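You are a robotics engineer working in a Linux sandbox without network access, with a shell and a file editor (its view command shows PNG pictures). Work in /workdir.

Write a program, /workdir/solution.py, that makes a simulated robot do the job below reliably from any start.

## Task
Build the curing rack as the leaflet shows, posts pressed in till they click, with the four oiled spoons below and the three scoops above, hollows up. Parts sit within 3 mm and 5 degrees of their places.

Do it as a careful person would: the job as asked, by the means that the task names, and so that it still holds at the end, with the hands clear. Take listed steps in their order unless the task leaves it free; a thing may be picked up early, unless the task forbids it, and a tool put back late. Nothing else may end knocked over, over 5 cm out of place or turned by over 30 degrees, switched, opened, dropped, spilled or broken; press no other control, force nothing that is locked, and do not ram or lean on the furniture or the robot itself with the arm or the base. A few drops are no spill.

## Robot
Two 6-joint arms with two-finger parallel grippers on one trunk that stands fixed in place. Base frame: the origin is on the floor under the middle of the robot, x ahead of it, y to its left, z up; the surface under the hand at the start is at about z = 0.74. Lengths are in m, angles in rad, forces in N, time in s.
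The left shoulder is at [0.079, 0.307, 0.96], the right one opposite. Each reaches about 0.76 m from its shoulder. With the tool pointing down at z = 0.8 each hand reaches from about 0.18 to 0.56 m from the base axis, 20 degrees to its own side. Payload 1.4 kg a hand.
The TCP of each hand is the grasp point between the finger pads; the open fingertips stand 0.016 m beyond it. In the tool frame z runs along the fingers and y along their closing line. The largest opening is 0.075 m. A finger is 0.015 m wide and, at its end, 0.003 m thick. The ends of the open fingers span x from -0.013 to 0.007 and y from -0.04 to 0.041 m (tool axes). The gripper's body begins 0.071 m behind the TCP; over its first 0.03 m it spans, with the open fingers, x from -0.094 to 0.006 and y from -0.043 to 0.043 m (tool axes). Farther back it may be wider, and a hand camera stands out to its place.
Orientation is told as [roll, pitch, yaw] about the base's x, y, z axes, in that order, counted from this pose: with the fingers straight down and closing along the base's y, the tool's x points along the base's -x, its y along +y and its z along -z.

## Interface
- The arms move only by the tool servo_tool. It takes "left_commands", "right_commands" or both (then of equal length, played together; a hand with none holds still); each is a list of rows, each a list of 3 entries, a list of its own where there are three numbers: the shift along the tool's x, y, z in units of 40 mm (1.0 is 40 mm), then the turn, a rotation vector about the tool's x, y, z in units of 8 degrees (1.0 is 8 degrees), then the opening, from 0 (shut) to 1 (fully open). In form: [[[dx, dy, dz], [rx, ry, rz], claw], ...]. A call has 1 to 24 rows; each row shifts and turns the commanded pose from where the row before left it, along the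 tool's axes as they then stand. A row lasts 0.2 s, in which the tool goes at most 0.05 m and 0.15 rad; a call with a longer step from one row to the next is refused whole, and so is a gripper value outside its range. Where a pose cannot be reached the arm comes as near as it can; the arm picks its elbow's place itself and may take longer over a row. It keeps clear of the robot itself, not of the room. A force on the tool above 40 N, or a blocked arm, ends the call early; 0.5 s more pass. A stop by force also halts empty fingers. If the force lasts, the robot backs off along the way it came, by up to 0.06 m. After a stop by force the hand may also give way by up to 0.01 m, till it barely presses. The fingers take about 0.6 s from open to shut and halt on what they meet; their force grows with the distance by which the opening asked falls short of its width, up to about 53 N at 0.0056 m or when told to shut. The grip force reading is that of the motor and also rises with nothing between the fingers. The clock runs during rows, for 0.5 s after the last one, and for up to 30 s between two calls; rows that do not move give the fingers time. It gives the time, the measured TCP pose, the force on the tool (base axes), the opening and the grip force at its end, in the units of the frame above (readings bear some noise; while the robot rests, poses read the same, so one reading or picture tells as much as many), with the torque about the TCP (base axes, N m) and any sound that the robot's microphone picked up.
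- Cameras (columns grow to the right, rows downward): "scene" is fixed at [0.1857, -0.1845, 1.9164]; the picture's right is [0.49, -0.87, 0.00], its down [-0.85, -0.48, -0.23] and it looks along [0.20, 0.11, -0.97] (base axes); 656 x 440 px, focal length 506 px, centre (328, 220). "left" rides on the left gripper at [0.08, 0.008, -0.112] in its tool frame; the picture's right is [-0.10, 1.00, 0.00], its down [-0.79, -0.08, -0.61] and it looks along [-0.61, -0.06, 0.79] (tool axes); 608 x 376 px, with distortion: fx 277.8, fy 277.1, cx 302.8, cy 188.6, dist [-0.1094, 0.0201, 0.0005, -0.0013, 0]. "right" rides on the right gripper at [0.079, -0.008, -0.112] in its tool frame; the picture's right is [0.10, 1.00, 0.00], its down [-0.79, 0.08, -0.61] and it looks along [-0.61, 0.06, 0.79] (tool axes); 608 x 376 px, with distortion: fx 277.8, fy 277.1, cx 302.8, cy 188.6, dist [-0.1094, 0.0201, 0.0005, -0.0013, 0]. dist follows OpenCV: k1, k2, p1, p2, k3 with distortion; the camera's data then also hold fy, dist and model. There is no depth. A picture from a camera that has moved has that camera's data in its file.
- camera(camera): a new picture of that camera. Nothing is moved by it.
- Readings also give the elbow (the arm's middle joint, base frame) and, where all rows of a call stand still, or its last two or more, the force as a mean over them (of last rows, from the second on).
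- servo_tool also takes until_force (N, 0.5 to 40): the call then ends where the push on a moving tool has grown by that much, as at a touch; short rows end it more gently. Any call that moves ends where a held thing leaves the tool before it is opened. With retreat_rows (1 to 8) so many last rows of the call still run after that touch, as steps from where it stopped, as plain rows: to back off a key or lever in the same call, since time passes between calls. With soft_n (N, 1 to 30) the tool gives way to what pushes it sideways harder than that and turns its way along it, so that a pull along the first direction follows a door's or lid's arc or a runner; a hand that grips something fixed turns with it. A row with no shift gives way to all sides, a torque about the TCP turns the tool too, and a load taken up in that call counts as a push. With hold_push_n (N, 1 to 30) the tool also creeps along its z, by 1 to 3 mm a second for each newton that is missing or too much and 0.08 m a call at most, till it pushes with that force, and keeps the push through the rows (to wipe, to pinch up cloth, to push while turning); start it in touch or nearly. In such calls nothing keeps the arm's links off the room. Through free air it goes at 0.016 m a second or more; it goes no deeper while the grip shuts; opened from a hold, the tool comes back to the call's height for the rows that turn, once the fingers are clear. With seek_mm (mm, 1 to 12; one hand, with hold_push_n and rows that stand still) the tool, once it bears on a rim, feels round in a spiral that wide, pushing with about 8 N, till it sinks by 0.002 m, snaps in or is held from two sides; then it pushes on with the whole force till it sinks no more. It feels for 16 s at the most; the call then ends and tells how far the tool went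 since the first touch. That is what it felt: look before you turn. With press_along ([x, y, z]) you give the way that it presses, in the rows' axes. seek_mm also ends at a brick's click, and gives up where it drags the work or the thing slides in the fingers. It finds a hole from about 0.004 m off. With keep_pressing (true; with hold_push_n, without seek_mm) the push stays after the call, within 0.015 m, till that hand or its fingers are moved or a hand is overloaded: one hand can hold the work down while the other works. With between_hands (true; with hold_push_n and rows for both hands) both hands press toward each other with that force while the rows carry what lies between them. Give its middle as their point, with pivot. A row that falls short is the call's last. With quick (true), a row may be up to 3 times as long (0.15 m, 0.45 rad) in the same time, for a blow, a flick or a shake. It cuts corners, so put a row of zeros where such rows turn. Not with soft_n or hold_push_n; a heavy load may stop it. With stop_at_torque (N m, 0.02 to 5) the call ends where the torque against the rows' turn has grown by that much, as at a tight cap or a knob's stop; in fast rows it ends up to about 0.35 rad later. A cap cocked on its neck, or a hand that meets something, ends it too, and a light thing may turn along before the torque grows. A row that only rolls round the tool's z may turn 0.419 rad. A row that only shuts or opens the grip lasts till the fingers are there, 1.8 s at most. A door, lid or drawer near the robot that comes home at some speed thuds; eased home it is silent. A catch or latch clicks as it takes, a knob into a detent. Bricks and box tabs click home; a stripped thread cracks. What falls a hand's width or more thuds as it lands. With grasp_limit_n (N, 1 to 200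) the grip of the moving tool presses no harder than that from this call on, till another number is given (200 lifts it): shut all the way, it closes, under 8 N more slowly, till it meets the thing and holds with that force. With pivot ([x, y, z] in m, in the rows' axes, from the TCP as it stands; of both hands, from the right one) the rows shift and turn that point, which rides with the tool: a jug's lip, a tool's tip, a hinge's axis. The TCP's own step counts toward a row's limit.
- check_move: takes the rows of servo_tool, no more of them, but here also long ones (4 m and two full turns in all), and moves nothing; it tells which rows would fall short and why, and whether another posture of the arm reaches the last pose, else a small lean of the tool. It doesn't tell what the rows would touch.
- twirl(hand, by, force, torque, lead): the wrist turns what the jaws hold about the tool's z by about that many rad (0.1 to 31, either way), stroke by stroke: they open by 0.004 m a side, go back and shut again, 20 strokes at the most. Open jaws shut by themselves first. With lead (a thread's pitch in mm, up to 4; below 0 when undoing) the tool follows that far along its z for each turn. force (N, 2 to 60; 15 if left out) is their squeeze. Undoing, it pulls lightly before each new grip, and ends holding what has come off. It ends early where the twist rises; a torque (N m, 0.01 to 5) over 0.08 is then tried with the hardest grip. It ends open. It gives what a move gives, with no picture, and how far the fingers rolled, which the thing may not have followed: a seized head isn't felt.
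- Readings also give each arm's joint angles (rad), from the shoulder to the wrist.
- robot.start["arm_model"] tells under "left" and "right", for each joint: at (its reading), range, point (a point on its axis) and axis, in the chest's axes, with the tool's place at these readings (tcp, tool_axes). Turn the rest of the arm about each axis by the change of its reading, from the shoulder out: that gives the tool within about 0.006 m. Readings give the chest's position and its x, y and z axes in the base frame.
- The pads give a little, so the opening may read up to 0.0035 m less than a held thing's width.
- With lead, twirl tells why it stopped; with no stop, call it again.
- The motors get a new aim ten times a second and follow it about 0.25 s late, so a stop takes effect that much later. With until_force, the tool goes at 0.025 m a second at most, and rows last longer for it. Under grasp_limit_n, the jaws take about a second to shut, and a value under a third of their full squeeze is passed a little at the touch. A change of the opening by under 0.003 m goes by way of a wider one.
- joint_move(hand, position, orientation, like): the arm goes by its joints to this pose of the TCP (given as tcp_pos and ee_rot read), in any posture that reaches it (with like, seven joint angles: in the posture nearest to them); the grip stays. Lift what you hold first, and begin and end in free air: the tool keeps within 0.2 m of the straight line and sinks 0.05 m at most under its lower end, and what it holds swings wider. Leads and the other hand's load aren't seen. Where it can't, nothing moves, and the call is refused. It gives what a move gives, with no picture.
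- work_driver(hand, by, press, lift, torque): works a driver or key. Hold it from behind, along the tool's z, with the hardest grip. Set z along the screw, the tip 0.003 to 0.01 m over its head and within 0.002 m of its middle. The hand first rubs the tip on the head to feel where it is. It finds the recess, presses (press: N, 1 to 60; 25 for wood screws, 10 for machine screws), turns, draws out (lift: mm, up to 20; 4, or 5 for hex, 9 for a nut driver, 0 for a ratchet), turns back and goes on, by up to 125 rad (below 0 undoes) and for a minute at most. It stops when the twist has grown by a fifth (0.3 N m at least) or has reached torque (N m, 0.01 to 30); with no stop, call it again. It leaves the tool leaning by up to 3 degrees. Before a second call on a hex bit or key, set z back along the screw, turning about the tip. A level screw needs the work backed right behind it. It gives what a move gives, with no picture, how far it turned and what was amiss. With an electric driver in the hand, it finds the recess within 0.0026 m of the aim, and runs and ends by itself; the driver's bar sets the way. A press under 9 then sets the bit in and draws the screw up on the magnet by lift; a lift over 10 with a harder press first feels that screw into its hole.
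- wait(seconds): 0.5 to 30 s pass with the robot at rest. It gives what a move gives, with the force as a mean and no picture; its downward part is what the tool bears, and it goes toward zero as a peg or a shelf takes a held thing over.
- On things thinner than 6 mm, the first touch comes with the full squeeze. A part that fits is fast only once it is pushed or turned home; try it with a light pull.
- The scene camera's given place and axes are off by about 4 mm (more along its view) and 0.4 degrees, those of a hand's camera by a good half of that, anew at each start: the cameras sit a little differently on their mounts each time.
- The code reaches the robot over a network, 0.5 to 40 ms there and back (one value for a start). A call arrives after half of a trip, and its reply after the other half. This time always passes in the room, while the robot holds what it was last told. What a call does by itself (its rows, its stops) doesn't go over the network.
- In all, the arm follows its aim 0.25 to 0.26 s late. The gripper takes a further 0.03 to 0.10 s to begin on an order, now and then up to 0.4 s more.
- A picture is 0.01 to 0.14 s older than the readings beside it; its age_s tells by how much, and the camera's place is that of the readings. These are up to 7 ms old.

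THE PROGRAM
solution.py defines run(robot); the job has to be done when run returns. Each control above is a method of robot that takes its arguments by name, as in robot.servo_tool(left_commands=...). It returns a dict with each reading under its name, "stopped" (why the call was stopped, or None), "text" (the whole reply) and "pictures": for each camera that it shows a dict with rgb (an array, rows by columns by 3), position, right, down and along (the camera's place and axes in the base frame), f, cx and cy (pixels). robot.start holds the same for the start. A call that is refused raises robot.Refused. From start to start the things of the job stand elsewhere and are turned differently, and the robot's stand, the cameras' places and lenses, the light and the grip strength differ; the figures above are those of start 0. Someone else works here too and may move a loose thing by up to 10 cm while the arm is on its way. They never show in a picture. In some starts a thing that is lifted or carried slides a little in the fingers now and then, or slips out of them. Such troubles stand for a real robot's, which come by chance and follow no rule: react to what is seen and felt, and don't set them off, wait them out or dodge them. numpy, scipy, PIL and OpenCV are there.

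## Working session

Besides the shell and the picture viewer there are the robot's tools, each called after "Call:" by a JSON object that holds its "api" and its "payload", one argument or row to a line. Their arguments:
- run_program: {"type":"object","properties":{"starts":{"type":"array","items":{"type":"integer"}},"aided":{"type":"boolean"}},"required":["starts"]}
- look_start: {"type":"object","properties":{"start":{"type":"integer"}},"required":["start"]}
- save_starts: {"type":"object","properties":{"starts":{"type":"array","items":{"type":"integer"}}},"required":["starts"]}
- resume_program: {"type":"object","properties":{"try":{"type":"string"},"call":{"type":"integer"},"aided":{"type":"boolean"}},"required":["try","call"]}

Start 0 reads:
time: 0.0
left_tcp_pos: [0.2914, 0.4087, 0.9577]
left_ee_rot: [0.007, 0.012, 0.009]
left_wrist_force: [0.1, -0.3, -0.8]
left_ft_torque: [-0.02, 0.0, 0.01]
left_gripper_width: 0.075
left_grasp_force: 0.0
left_joint angles: [-0.374, 0.103, 0.0, 1.808, 1.239, 1.581, -0.365]
left_elbow: [0.1061, 0.3152, 1.2202]
right_tcp_pos: [0.3062, -0.2499, 0.9915]
right_ee_rot: [0.007, -0.006, 0.007]
right_wrist_force: [-0.4, -0.1, -0.1]
right_ft_torque: [-0.01, -0.02, 0.01]
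right_gripper_width: 0.0748
right_grasp_force: 0.0
right_joint angles: [0.168, 0.08, 0.0, 1.695, 1.36, 1.564, 0.162]
right_elbow: [0.1026, -0.293, 1.2251]
chest position: [0.0, 0.0, 0.9599]
chest axes: [[1.0, -0.0004, 0.0], [0.0004, 1.0, 0.0], [0.0, 0.0, 1.0]]
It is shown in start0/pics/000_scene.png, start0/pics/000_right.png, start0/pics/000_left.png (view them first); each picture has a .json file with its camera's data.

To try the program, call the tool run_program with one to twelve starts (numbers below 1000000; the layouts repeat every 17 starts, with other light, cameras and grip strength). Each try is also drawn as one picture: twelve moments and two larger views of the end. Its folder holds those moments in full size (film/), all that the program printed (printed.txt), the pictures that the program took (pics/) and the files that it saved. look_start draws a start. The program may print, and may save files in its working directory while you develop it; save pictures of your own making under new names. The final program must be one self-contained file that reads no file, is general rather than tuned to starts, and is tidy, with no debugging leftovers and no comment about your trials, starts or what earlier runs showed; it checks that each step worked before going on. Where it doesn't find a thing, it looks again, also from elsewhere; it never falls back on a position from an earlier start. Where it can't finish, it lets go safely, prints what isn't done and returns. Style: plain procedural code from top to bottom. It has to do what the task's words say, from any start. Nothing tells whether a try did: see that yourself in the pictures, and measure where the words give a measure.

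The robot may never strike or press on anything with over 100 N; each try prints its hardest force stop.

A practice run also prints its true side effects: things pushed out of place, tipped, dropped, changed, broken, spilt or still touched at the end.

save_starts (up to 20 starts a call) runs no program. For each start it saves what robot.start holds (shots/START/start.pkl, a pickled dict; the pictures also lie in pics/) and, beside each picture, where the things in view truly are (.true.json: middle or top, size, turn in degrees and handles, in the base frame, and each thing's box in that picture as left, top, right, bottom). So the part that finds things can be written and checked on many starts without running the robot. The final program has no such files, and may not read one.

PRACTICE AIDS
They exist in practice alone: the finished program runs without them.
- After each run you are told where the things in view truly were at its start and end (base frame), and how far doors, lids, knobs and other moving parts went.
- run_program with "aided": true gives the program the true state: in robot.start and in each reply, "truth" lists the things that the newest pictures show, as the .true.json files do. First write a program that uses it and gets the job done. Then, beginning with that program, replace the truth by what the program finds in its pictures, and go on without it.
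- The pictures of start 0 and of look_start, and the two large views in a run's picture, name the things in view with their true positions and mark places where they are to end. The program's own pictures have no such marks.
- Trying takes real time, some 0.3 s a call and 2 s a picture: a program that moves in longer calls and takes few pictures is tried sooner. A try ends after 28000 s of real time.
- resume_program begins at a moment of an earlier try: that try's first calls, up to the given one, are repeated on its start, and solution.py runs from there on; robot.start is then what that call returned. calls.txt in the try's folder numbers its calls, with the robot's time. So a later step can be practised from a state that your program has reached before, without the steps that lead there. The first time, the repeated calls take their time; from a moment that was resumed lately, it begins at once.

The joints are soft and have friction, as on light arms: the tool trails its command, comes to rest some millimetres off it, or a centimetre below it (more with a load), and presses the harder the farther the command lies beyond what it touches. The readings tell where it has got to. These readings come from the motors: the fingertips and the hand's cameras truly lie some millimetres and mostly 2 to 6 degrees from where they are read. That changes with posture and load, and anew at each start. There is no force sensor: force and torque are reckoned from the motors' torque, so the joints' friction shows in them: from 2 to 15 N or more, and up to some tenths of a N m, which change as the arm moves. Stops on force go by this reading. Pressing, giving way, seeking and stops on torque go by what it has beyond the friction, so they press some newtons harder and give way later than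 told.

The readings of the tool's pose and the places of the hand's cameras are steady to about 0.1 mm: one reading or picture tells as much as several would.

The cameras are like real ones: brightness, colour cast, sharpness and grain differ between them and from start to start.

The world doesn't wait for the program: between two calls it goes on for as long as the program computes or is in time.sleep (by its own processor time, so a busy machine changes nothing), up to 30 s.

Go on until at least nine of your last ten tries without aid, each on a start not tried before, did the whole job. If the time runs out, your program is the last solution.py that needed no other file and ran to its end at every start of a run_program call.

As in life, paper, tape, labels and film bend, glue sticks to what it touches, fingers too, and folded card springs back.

```bash
cd /workdir; ls -laR . | head -50; cat start0/pics/*.json; nproc; free -g; python3 -V
```

```text
.:
total 16
drwxr-xr-x  4 agent agent 4096 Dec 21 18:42 .
drwxr-xr-x 22 root  root  4096 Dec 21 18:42 ..
drwxr-xr-x  2 agent agent 4096 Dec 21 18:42 pics
drwxr-xr-x  3 agent agent 4096 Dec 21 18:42 start0

./pics:
total 8
drwxr-xr-x 2 agent agent 4096 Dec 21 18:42 .
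drwxr-xr-x 4 agent agent 4096 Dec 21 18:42 ..

./start0:
total 12
drwxr-xr-x 3 agent agent 4096 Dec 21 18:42 .
drwxr-xr-x 4 agent agent 4096 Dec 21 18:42 ..
drwxr-xr-x 2 agent agent 4096 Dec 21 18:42 pics

./start0/pics:
total 1048
drwxr-xr-x 2 agent agent   4096 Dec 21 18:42 .
drwxr-xr-x 3 agent agent   4096 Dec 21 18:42 ..
-rw-r--r-- 1 agent agent    277 Jan  1  1970 000_left.json
-rw-r--r-- 1 agent agent 298937 Jan  1  1970 000_left.png
-rw-r--r-- 1 agent agent    276 Jan  1  1970 000_right.json
-rw-r--r-- 1 agent agent 314112 Jan  1  1970 000_right.png
-rw-r--r-- 1 agent agent    197 Jan  1  1970 000_scene.json
-rw-r--r-- 1 agent agent 436541 Jan  1  1970 000_scene.png
{"position": [0.2124, 0.416, 1.0701], "right": [0.0881, 0.9961, 0.0052], "down": [0.7944, -0.0733, 0.6029], "along": [0.6009, -0.0489, -0.7978], "f": 277.8, "cx": 302.8, "cy": 188.6, "fy": 277.1, "dist": [-0.1094, 0.0201, 0.0005, -0.0013, 0], "model": "radial", "age_s": 0.016}{"position": [0.226, -0.2588, 1.1026], "right": [-0.1054, 0.9944, 0.007], "down": [0.7833, 0.0787, 0.6167], "along": [0.6127, 0.0705, -0.7872], "f": 277.8, "cx": 302.8, "cy": 188.6, "fy": 277.1, "dist": [-0.1094, 0.0201, 0.0005, -0.0013, 0], "model": "radial", "age_s": 0.037}{"position": [0.1857, -0.1845, 1.9164], "right": [0.4935, -0.8697, 0.0], "down": [-0.847, -0.4807, -0.2269], "along": [0.1974, 0.112, -0.9739], "f": 506.2, "cx": 328.0, "cy": 220.0, "age_s": 0.075}2
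               total        used        free      shared  buff/cache   available
Mem:               3           0           3           0           0           3
Swap:              0           0           0
Python 3.13.15
```

View /workdir/start0/pics/000_scene.png

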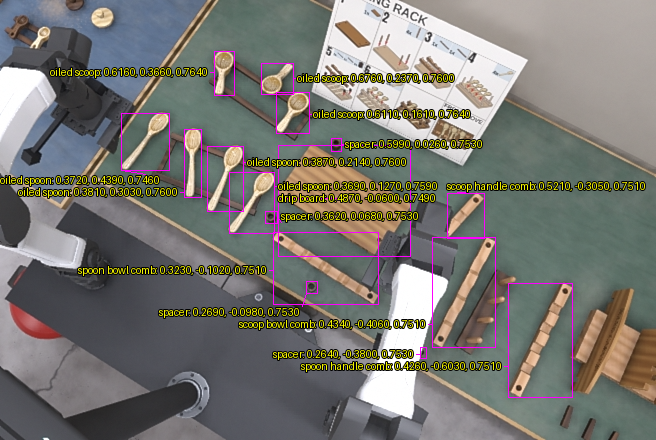

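View /workdir/start0/pics/000_right.png

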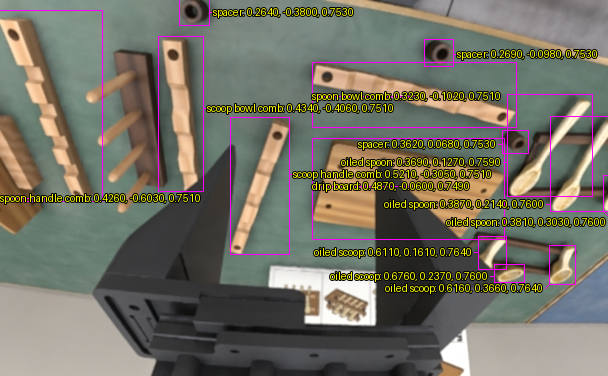

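View /workdir/start0/pics/000_left.png

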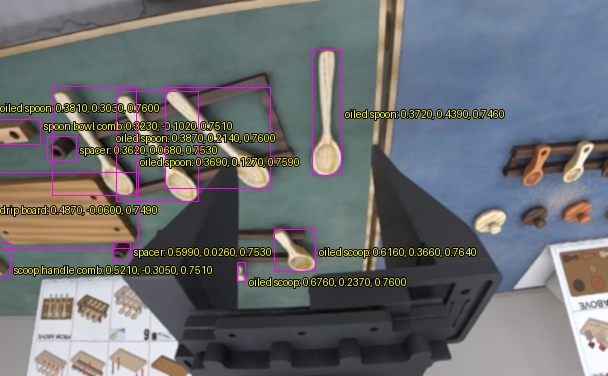

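Call:
{"api": "save_starts", "payload": {
  "starts": [0,1,2,3,4,5,6,7,8,9,10,11,12,13,14,15,16]
}}

```text
shots/0: start.pkl, pics/000_scene.true.json, pics/000_right.true.json, pics/000_left.true.json
shots/1: start.pkl, pics/000_scene.true.json, pics/000_right.true.json, pics/000_left.true.json
shots/2: start.pkl, pics/000_scene.true.json, pics/000_right.true.json, pics/000_left.true.json
shots/3: start.pkl, pics/000_scene.true.json, pics/000_right.true.json, pics/000_left.true.json
shots/4: start.pkl, pics/000_scene.true.json, pics/000_right.true.json, pics/000_left.true.json
shots/5: start.pkl, pics/000_scene.true.json, pics/000_right.true.json, pics/000_left.true.json
shots/6: start.pkl, pics/000_scene.true.json, pics/000_right.true.json, pics/000_left.true.json
shots/7: start.pkl, pics/000_scene.true.json, pics/000_right.true.json, pics/000_left.true.json
shots/8: start.pkl, pics/000_scene.true.json, pics/000_right.true.json, pics/000_left.true.json
shots/9: start.pkl, pics/000_scene.true.json, pics/000_right.true.json, pics/000_left.true.json
shots/10: start.pkl, pics/000_scene.true.json, pics/000_right.true.json, pics/000_left.true.json
shots/11: start.pkl, pics/000_scene.true.json, pics/000_right.true.json, pics/000_left.true.json
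shots/12: start.pkl, pics/000_scene.true.json, pics/000_right.true.json, pics/000_left.true.json
shots/13: start.pkl, pics/000_scene.true.json, pics/000_right.true.json, pics/000_left.true.json
shots/14: start.pkl, pics/000_scene.true.json, pics/000_right.true.json, pics/000_left.true.json
shots/15: start.pkl, pics/000_scene.true.json, pics/000_right.true.json, pics/000_left.true.json
shots/16: start.pkl, pics/000_scene.true.json, pics/000_right.true.json, pics/000_left.true.json
```

Call:
{"api": "look_start", "payload": {
  "start": 1
}}

```text
time: 0.0
left_tcp_pos: [0.2908, 0.4095, 0.9599]
left_ee_rot: [0.002, 0.005, 0.009]
left_wrist_force: [0.6, 1.0, 0.0]
left_ft_torque: [-0.02, -0.02, 0.04]
left_gripper_width: 0.0754
left_grasp_force: 0.1
left_joint angles: [-0.379, 0.098, 0.0, 1.803, 1.244, 1.574, -0.37]
left_elbow: [0.0991, 0.3132, 1.2219]
right_tcp_pos: [0.3258, -0.223, 0.9602]
right_ee_rot: [0.009, -0.003, 0.009]
right_wrist_force: [-0.5, -1.1, 0.1]
right_ft_torque: [0.02, 0.01, 0.04]
right_gripper_width: 0.075
right_grasp_force: 0.0
right_joint angles: [0.241, 0.178, 0.0, 1.71, 1.248, 1.564, 0.232]
right_elbow: [0.1261, -0.2848, 1.2198]
chest position: [0.0002, -0.0001, 0.96]
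chest axes: [[1.0, -0.0004, 0.0], [0.0004, 1.0, 0.0], [0.0, 0.0, 1.0]]
pictures: runs/002_start1/pics/000_scene.png, runs/002_start1/pics/000_right.png, runs/002_start1/pics/000_left.png
```

```bash
cd /workdir; ls -R shots/0; cat shots/0/pics/000_scene.true.json; echo; python3 -c "
import pickle
s=pickle.load(open('shots/0/start.pkl','rb'))
for k,v in s.items():
    if k=='pictures':
        for c,p in v.items(): print(c,{a:(b if a!='rgb' else b.shape) for a,b in p.items()})
    else: print(k,':',v)
"; pip list 2>/dev/null
```

```text
shots/0:
pics
start.pkl

shots/0/pics:
000_left.json
000_left.png
000_left.true.json
000_right.json
000_right.png
000_right.true.json
000_scene.json
000_scene.png
000_scene.true.json
{"time_s": 0.0, "things": [{"name": "drip board", "centre": [0.487, -0.06, 0.749], "size": [0.284, 0.15, 0.018], "yaw": -93.0, "tilt": 0, "foot_top_z": [0.74, 0.758], "box": [278, 145, 410, 256]}, {"name": "spacer", "centre": [0.269, -0.098, 0.753], "size": [0.024, 0.024, 0.026], "yaw": 81.0, "tilt": 0, "foot_top_z": [0.74, 0.766], "box": [306, 281, 317, 293]}, {"name": "spacer", "centre": [0.599, 0.026, 0.753], "size": [0.024, 0.024, 0.026], "yaw": -175.0, "tilt": 0, "foot_top_z": [0.74, 0.766], "box": [331, 138, 341, 151]}, {"name": "spacer", "centre": [0.264, -0.38, 0.753], "size": [0.024, 0.024, 0.026], "yaw": -153.0, "tilt": 0, "foot_top_z": [0.74, 0.766], "box": [420, 347, 426, 358]}, {"name": "spacer", "centre": [0.362, 0.068, 0.753], "size": [0.024, 0.024, 0.026], "yaw": 31.0, "tilt": 0, "foot_top_z": [0.74, 0.766], "box": [265, 211, 277, 223]}, {"name": "spoon handle comb", "centre": [0.426, -0.603, 0.751], "size": [0.275, 0.022, 0.022], "yaw": 179.0, "tilt": 0, "foot_top_z": [0.74, 0.762], "box": [508, 283, 572, 397]}, {"name": "spoon bowl comb", "centre":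 [0.323, -0.102, 0.751], "size": [0.275, 0.022, 0.022], "yaw": 87.0, "tilt": 0, "foot_top_z": [0.74, 0.762], "box": [273, 232, 378, 304]}, {"name": "oiled spoon", "centre": [0.372, 0.439, 0.746], "size": [0.172, 0.04, 0.012], "yaw": -3.0, "tilt": 0, "foot_top_z": [0.74, 0.752], "box": [121, 113, 169, 170]}, {"name": "oiled spoon", "centre": [0.381, 0.303, 0.76], "size": [0.172, 0.04, 0.012], "yaw": 30.0, "tilt": 0, "foot_top_z": [0.754, 0.766], "box": [184, 129, 201, 197]}, {"name": "oiled spoon", "centre": [0.387, 0.214, 0.76], "size": [0.172, 0.04, 0.012], "yaw": 9.0, "tilt": 0, "foot_top_z": [0.754, 0.766], "box": [207, 146, 243, 211]}, {"name": "oiled spoon", "centre": [0.369, 0.127, 0.759], "size": [0.172, 0.04, 0.012], "yaw": -1.0, "tilt": 4, "foot_top_z": [0.747, 0.772], "box": [229, 172, 274, 233]}, {"name": "scoop handle comb", "centre": [0.521, -0.305, 0.751], "size": [0.275, 0.022, 0.022], "yaw": -13.0, "tilt": 0, "foot_top_z": [0.74, 0.762], "box": [447, 193, 484, 238]}, {"name": "scoop bowl comb", "centre": [0.434, -0.406, 0.751], "size": [0.275, 0.022, 0.022], "yaw": 0.0, "tilt": 0, "foot_top_z": [0.74, 0.762], "box": [432, 237, 495, 347]}, {"name": "oiled scoop", "centre": [0.616, 0.366, 0.764], "size": [0.114, 0.049, 0.02], "yaw": 22.0, "tilt": 0, "foot_top_z": [0.754, 0.774], "box": [214, 51, 234, 95]}, {"name": "oiled scoop", "centre": [0.676, 0.237, 0.76], "size": [0.114, 0.049, 0.02], "yaw": 177.0, "tilt": 11, "foot_top_z": [0.739, 0.781], "box": [261, 63, 293, 94]}, {"name": "oiled scoop", "centre": [0.611, 0.161, 0.764], "size": [0.114, 0.049, 0.02], "yaw": -5.0, "tilt": 0, "foot_top_z": [0.754, 0.774], "box": [276, 92, 309, 133]}]}
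stopped : None
text : time: 0.0
left_tcp_pos: [0.2914, 0.4087, 0.9577]
left_ee_rot: [0.007, 0.012, 0.009]
left_wrist_force: [0.1, -0.3, -0.8]
left_ft_torque: [-0.02, 0.0, 0.01]
left_gripper_width: 0.075
left_grasp_force: 0.0
left_joint angles: [-0.374, 0.103, 0.0, 1.808, 1.239, 1.581, -0.365]
left_elbow: [0.1061, 0.3152, 1.2202]
right_tcp_pos: [0.3062, -0.2499, 0.9915]
right_ee_rot: [0.007, -0.006, 0.007]
right_wrist_force: [-0.4, -0.1, -0.1]
right_ft_torque: [-0.01, -0.02, 0.01]
right_gripper_width: 0.0748
right_grasp_force: 0.0
right_joint angles: [0.168, 0.08, 0.0, 1.695, 1.36, 1.564, 0.162]
right_elbow: [0.1026, -0.293, 1.2251]
chest position: [0.0, 0.0, 0.9599]
chest axes: [[1.0, -0.0004, 0.0], [0.0004, 1.0, 0.0], [0.0, 0.0, 1.0]]
time : 0.0
left_tcp_pos : [0.2914, 0.4087, 0.9577]
left_ee_rot : [0.007, 0.012, 0.009]
left_wrist_force : [0.1, -0.3, -0.8]
left_ft_torque : [-0.02, 0.0, 0.01]
left_gripper_width : 0.075
left_grasp_force : 0.0
left_joint angles : [-0.374, 0.103, 0.0, 1.808, 1.239, 1.581, -0.365]
left_elbow : [0.1061, 0.3152, 1.2202]
right_tcp_pos : [0.3062, -0.2499, 0.9915]
right_ee_rot : [0.007, -0.006, 0.007]
right_wrist_force : [-0.4, -0.1, -0.1]
right_ft_torque : [-0.01, -0.02, 0.01]
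right_gripper_width : 0.0748
right_grasp_force : 0.0
right_joint angles : [0.168, 0.08, 0.0, 1.695, 1.36, 1.564, 0.162]
right_elbow : [0.1026, -0.293, 1.2251]
chest position : [0.0, 0.0, 0.9599]
chest axes : [[1.0, -0.0004, 0.0], [0.0004, 1.0, 0.0], [0.0, 0.0, 1.0]]
scene {'position': array([ 0.1857, -0.1845,  1.9164]), 'right': array([ 0.4935, -0.8697,  0.    ]), 'down': array([-0.847 , -0.4807, -0.2269]), 'along': array([ 0.1974,  0.112 , -0.9739]), 'f': 506.2, 'cx': 328.0, 'cy': 220.0, 'age_s': 0.075, 'rgb': (440, 656, 3)}
right {'position': array([ 0.226 , -0.2588,  1.1026]), 'right': array([-0.1054,  0.9944,  0.007 ]), 'down': array([0.7833, 0.0787, 0.6167]), 'along': array([ 0.6127,  0.0705, -0.7872]), 'f': 277.8, 'cx': 302.8, 'cy': 188.6, 'fy': 277.1, 'dist': array([-0.1094,  0.0201,  0.0005, -0.0013,  0.    ]), 'model': 'radial', 'age_s': 0.037, 'rgb': (376, 608, 3)}
left {'position': array([0.2124, 0.416 , 1.0701]), 'right': array([0.0881, 0.9961, 0.0052]), 'down': array([ 0.7944, -0.0733,  0.6029]), 'along': array([ 0.6009, -0.0489, -0.7978]), 'f': 277.8, 'cx': 302.8, 'cy': 188.6, 'fy': 277.1, 'dist': array([-0.1094,  0.0201,  0.0005, -0.0013,  0.    ]), 'model': 'radial', 'age_s': 0.016, 'rgb': (376, 608, 3)}
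arm_model : {'left': {'at': [-0.37263, 0.10297, 0.0, 1.80816, 1.23866, 1.58109, -0.36425], 'range': [[-2.58309, 3.01942], [-1.53589, 2.05949], [0.0, 0.0], [0.03491, 3.05433], [-1.53589, 1.53589], [0.03491, 3.10669], [-2.05949, 2.05949]], 'point': [[0.06, 0.3, -0.0409], [0.0786, 0.3073, 0.0], [0.0786, 0.3073, 0.0], [0.1039, 0.3171, 0.2626], [0.3376, 0.4085, 0.2374], [0.3739, 0.4227, 0.1631], [0.3367, 0.4086, 0.1281]], 'axis': [[0.0, 0.0, -1.0], [-0.3641, 0.9314, 0.0], [0.0, 0.0, 0.0], [-0.3641, 0.9314, 0.0], [-0.3641, 0.9314, 0.0], [0.9313, 0.3641, -0.0082], [0.0114, -0.0066, 0.9999]], 'slides': [False, False, False, False, False, False, False], 'tcp': [0.2912, 0.4091, -0.0024], 'tool_axes': [[-0.9999, -0.0084, 0.0114], [-0.0084, 0.9999, 0.0067], [-0.0114, 0.0066, -0.9999]]}, 'right': {'at': [0.16842, 0.08046, 0.0, 1.69524, 1.35979, 1.56382, 0.16144], 'range': [[-2.58309, 3.01942], [-1.53589, 2.05949], [0.0, 0.0], [0.03491, 3.05433], [-1.53589, 1.53589], [0.03491, 3.10669], [-2.05949, 2.05949]], 'point': [[0.06, -0.3, -0.0409], [0.0797, -0.2966, 0.0], [0.0797, -0.2966, 0.0], [0.1006, -0.2931, 0.2631], [0.3491, -0.2508, 0.272], [0.3885, -0.2442, 0.1983], [0.3498, -0.2505, 0.1627]], 'axis': [[0.0, 0.0, 1.0], [-0.1676, 0.9859, 0.0], [0.0, 0.0, 0.0], [-0.1676, 0.9859, 0.0], [-0.1676, 0.9859, 0.0], [-0.9858, -0.1675, -0.006], [0.0048, 0.0079, -1.0]], 'slides': [False, False, False, False, False, False, False], 'tcp': [0.3064, -0.2498, 0.0315], 'tool_axes': [[-1.0, -0.0068, -0.0048], [-0.0069, 0.9999, 0.0078], [0.0048, 0.0079, -1.0]]}}
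```

View /workdir/runs/002_start1/pics/000_scene.png

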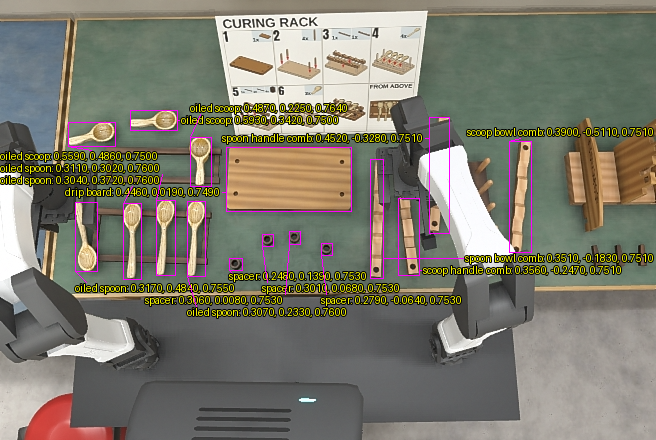

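```bash
cd /workdir; mkdir -p v; python3 -c "
import pickle,numpy as np,cv2
ims=[]
for i in range(17):
    s=pickle.load(open(f'shots/{i}/start.pkl','rb'))
    p=s['pictures']['scene']
    print(i,p['position'],p['along'],p['f'],p['rgb'].shape, s['pictures']['left']['f'],s['pictures']['left']['dist'], s['left_tcp_pos'], s['right_tcp_pos'])
    im=p['rgb'][:,:,::-1].copy()
    cv2.putText(im,str(i),(5,430),0,1,(0,255,255),2)
    ims.append(im)
ims.append(ims[0]*0)
for k in range(3):
    a=ims[k*6:k*6+6]
    cv2.imwrite(f'v/m{k}.png',np.vstack([np.hstack(a[0:2]),np.hstack(a[2:4]),np.hstack(a[4:6])]))
"
```

```text
0 [ 0.1857 -0.1845  1.9164] [ 0.1974  0.112  -0.9739] 506.2 (440, 656, 3) 277.8 [-0.1094  0.0201  0.0005 -0.0013  0.    ] [0.2914, 0.4087, 0.9577] [0.3062, -0.2499, 0.9915]
1 [ 0.0693 -0.0653  1.9639] [ 0.2191 -0.0027 -0.9757] 546.7 (440, 656, 3) 277.8 [-0.1094  0.0201  0.0005 -0.0013  0.    ] [0.2908, 0.4095, 0.9599] [0.3258, -0.223, 0.9602]
2 [-0.0362 -0.2017  2.2888] [ 0.2575  0.1807 -0.9492] 602.1 (440, 656, 3) 277.8 [-0.1094  0.0201  0.0005 -0.0013  0.    ] [0.3073, 0.1365, 0.9589] [0.3061, -0.1346, 0.9597]
3 [ 0.0752 -0.0309  1.9387] [ 0.2433  0.0366 -0.9693] 604.4 (440, 656, 3) 277.8 [-0.1094  0.0201  0.0005 -0.0013  0.    ] [0.2675, 0.0627, 1.0023] [0.3328, -0.214, 0.9603]
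4 [-0.1343 -0.2338  2.2054] [ 0.3756  0.1158 -0.9195] 604.4 (440, 656, 3) 277.8 [-0.1094  0.0201  0.0005 -0.0013  0.    ] [0.2985, 0.3923, 0.9591] [0.3151, -0.3074, 1.008]
5 [0.1987 0.1134 1.975 ] [ 0.1265 -0.0221 -0.9917] 473.4 (440, 656, 3) 277.8 [-0.1094  0.0201  0.0005 -0.0013  0.    ] [0.3493, 0.184, 0.9594] [0.3077, -0.1297, 0.9593]
6 [0.1778 0.0673 1.9689] [ 0.163  -0.022  -0.9864] 574.3 (440, 656, 3) 277.8 [-0.1094  0.0201  0.0005 -0.0013  0.    ] [0.2728, 0.4394, 0.9781] [0.3081, -0.129, 0.9593]
7 [-0.0546  0.5762  2.2188] [ 0.307  -0.2242 -0.9249] 597.4 (440, 656, 3) 277.8 [-0.1094  0.0201  0.0005 -0.0013  0.    ] [0.3007, 0.1489, 1.0034] [0.3235, -0.0907, 0.9604]
8 [ 0.139  -0.0401  1.9839] [ 0.1898  0.0495 -0.9806] 597.4 (440, 656, 3) 277.8 [-0.1094  0.0201  0.0005 -0.0013  0.    ] [0.2667, 0.4512, 0.9579] [0.3558, -0.1722, 0.9594]
9 [0.1223 0.1499 1.9548] [ 0.2725 -0.1667 -0.9476] 501.4 (440, 656, 3) 277.8 [-0.1094  0.0201  0.0005 -0.0013  0.    ] [0.2909, 0.4151, 0.9591] [0.3377, -0.2051, 0.9605]
10 [ 0.0311 -0.0386  2.2157] [ 0.284   0.0553 -0.9572] 604.4 (440, 656, 3) 277.8 [-0.1094  0.0201  0.0005 -0.0013  0.    ] [0.2618, 0.4567, 0.9579] [0.2943, -0.1584, 1.0199]
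11 [ 0.1635 -0.1423  1.9338] [ 0.1332  0.1544 -0.979 ] 409.3 (440, 656, 3) 277.8 [-0.1094  0.0201  0.0005 -0.0013  0.    ] [0.3169, 0.106, 0.9597] [0.2485, -0.4752, 0.9988]
12 [0.0493 0.1844 1.8578] [ 0.2924 -0.1167 -0.9492] 500.3 (440, 656, 3) 277.8 [-0.1094  0.0201  0.0005 -0.0013  0.    ] [0.2713, 0.0394, 0.9892] [0.3434, -0.2586, 0.9591]
13 [0.1165 0.2288 1.9163] [ 0.155  -0.0731 -0.9852] 508.3 (440, 656, 3) 277.8 [-0.1094  0.0201  0.0005 -0.0013  0.    ] [0.3161, 0.1135, 0.9588] [0.296, -0.1543, 1.0033]
14 [ 0.1008 -0.0516  1.9488] [ 0.2356  0.0616 -0.9699] 489.7 (440, 656, 3) 277.8 [-0.1094  0.0201  0.0005 -0.0013  0.    ] [0.3239, 0.0864, 0.9596] [0.3048, -0.1372, 0.9837]
15 [-0.2132 -0.8948  1.7231] [ 0.4284  0.6347 -0.6432] 604.4 (440, 656, 3) 277.8 [-0.1094  0.0201  0.0005 -0.0013  0.    ] [0.2889, 0.5645, 0.9596] [0.2668, -0.0565, 0.9594]
16 [-0.1365  0.0033  2.1909] [ 0.4114 -0.0109 -0.9114] 604.4 (440, 656, 3) 277.8 [-0.1094  0.0201  0.0005 -0.0013  0.    ] [0.2712, 0.0432, 0.9594] [0.3357, -0.3027, 0.9589]
```

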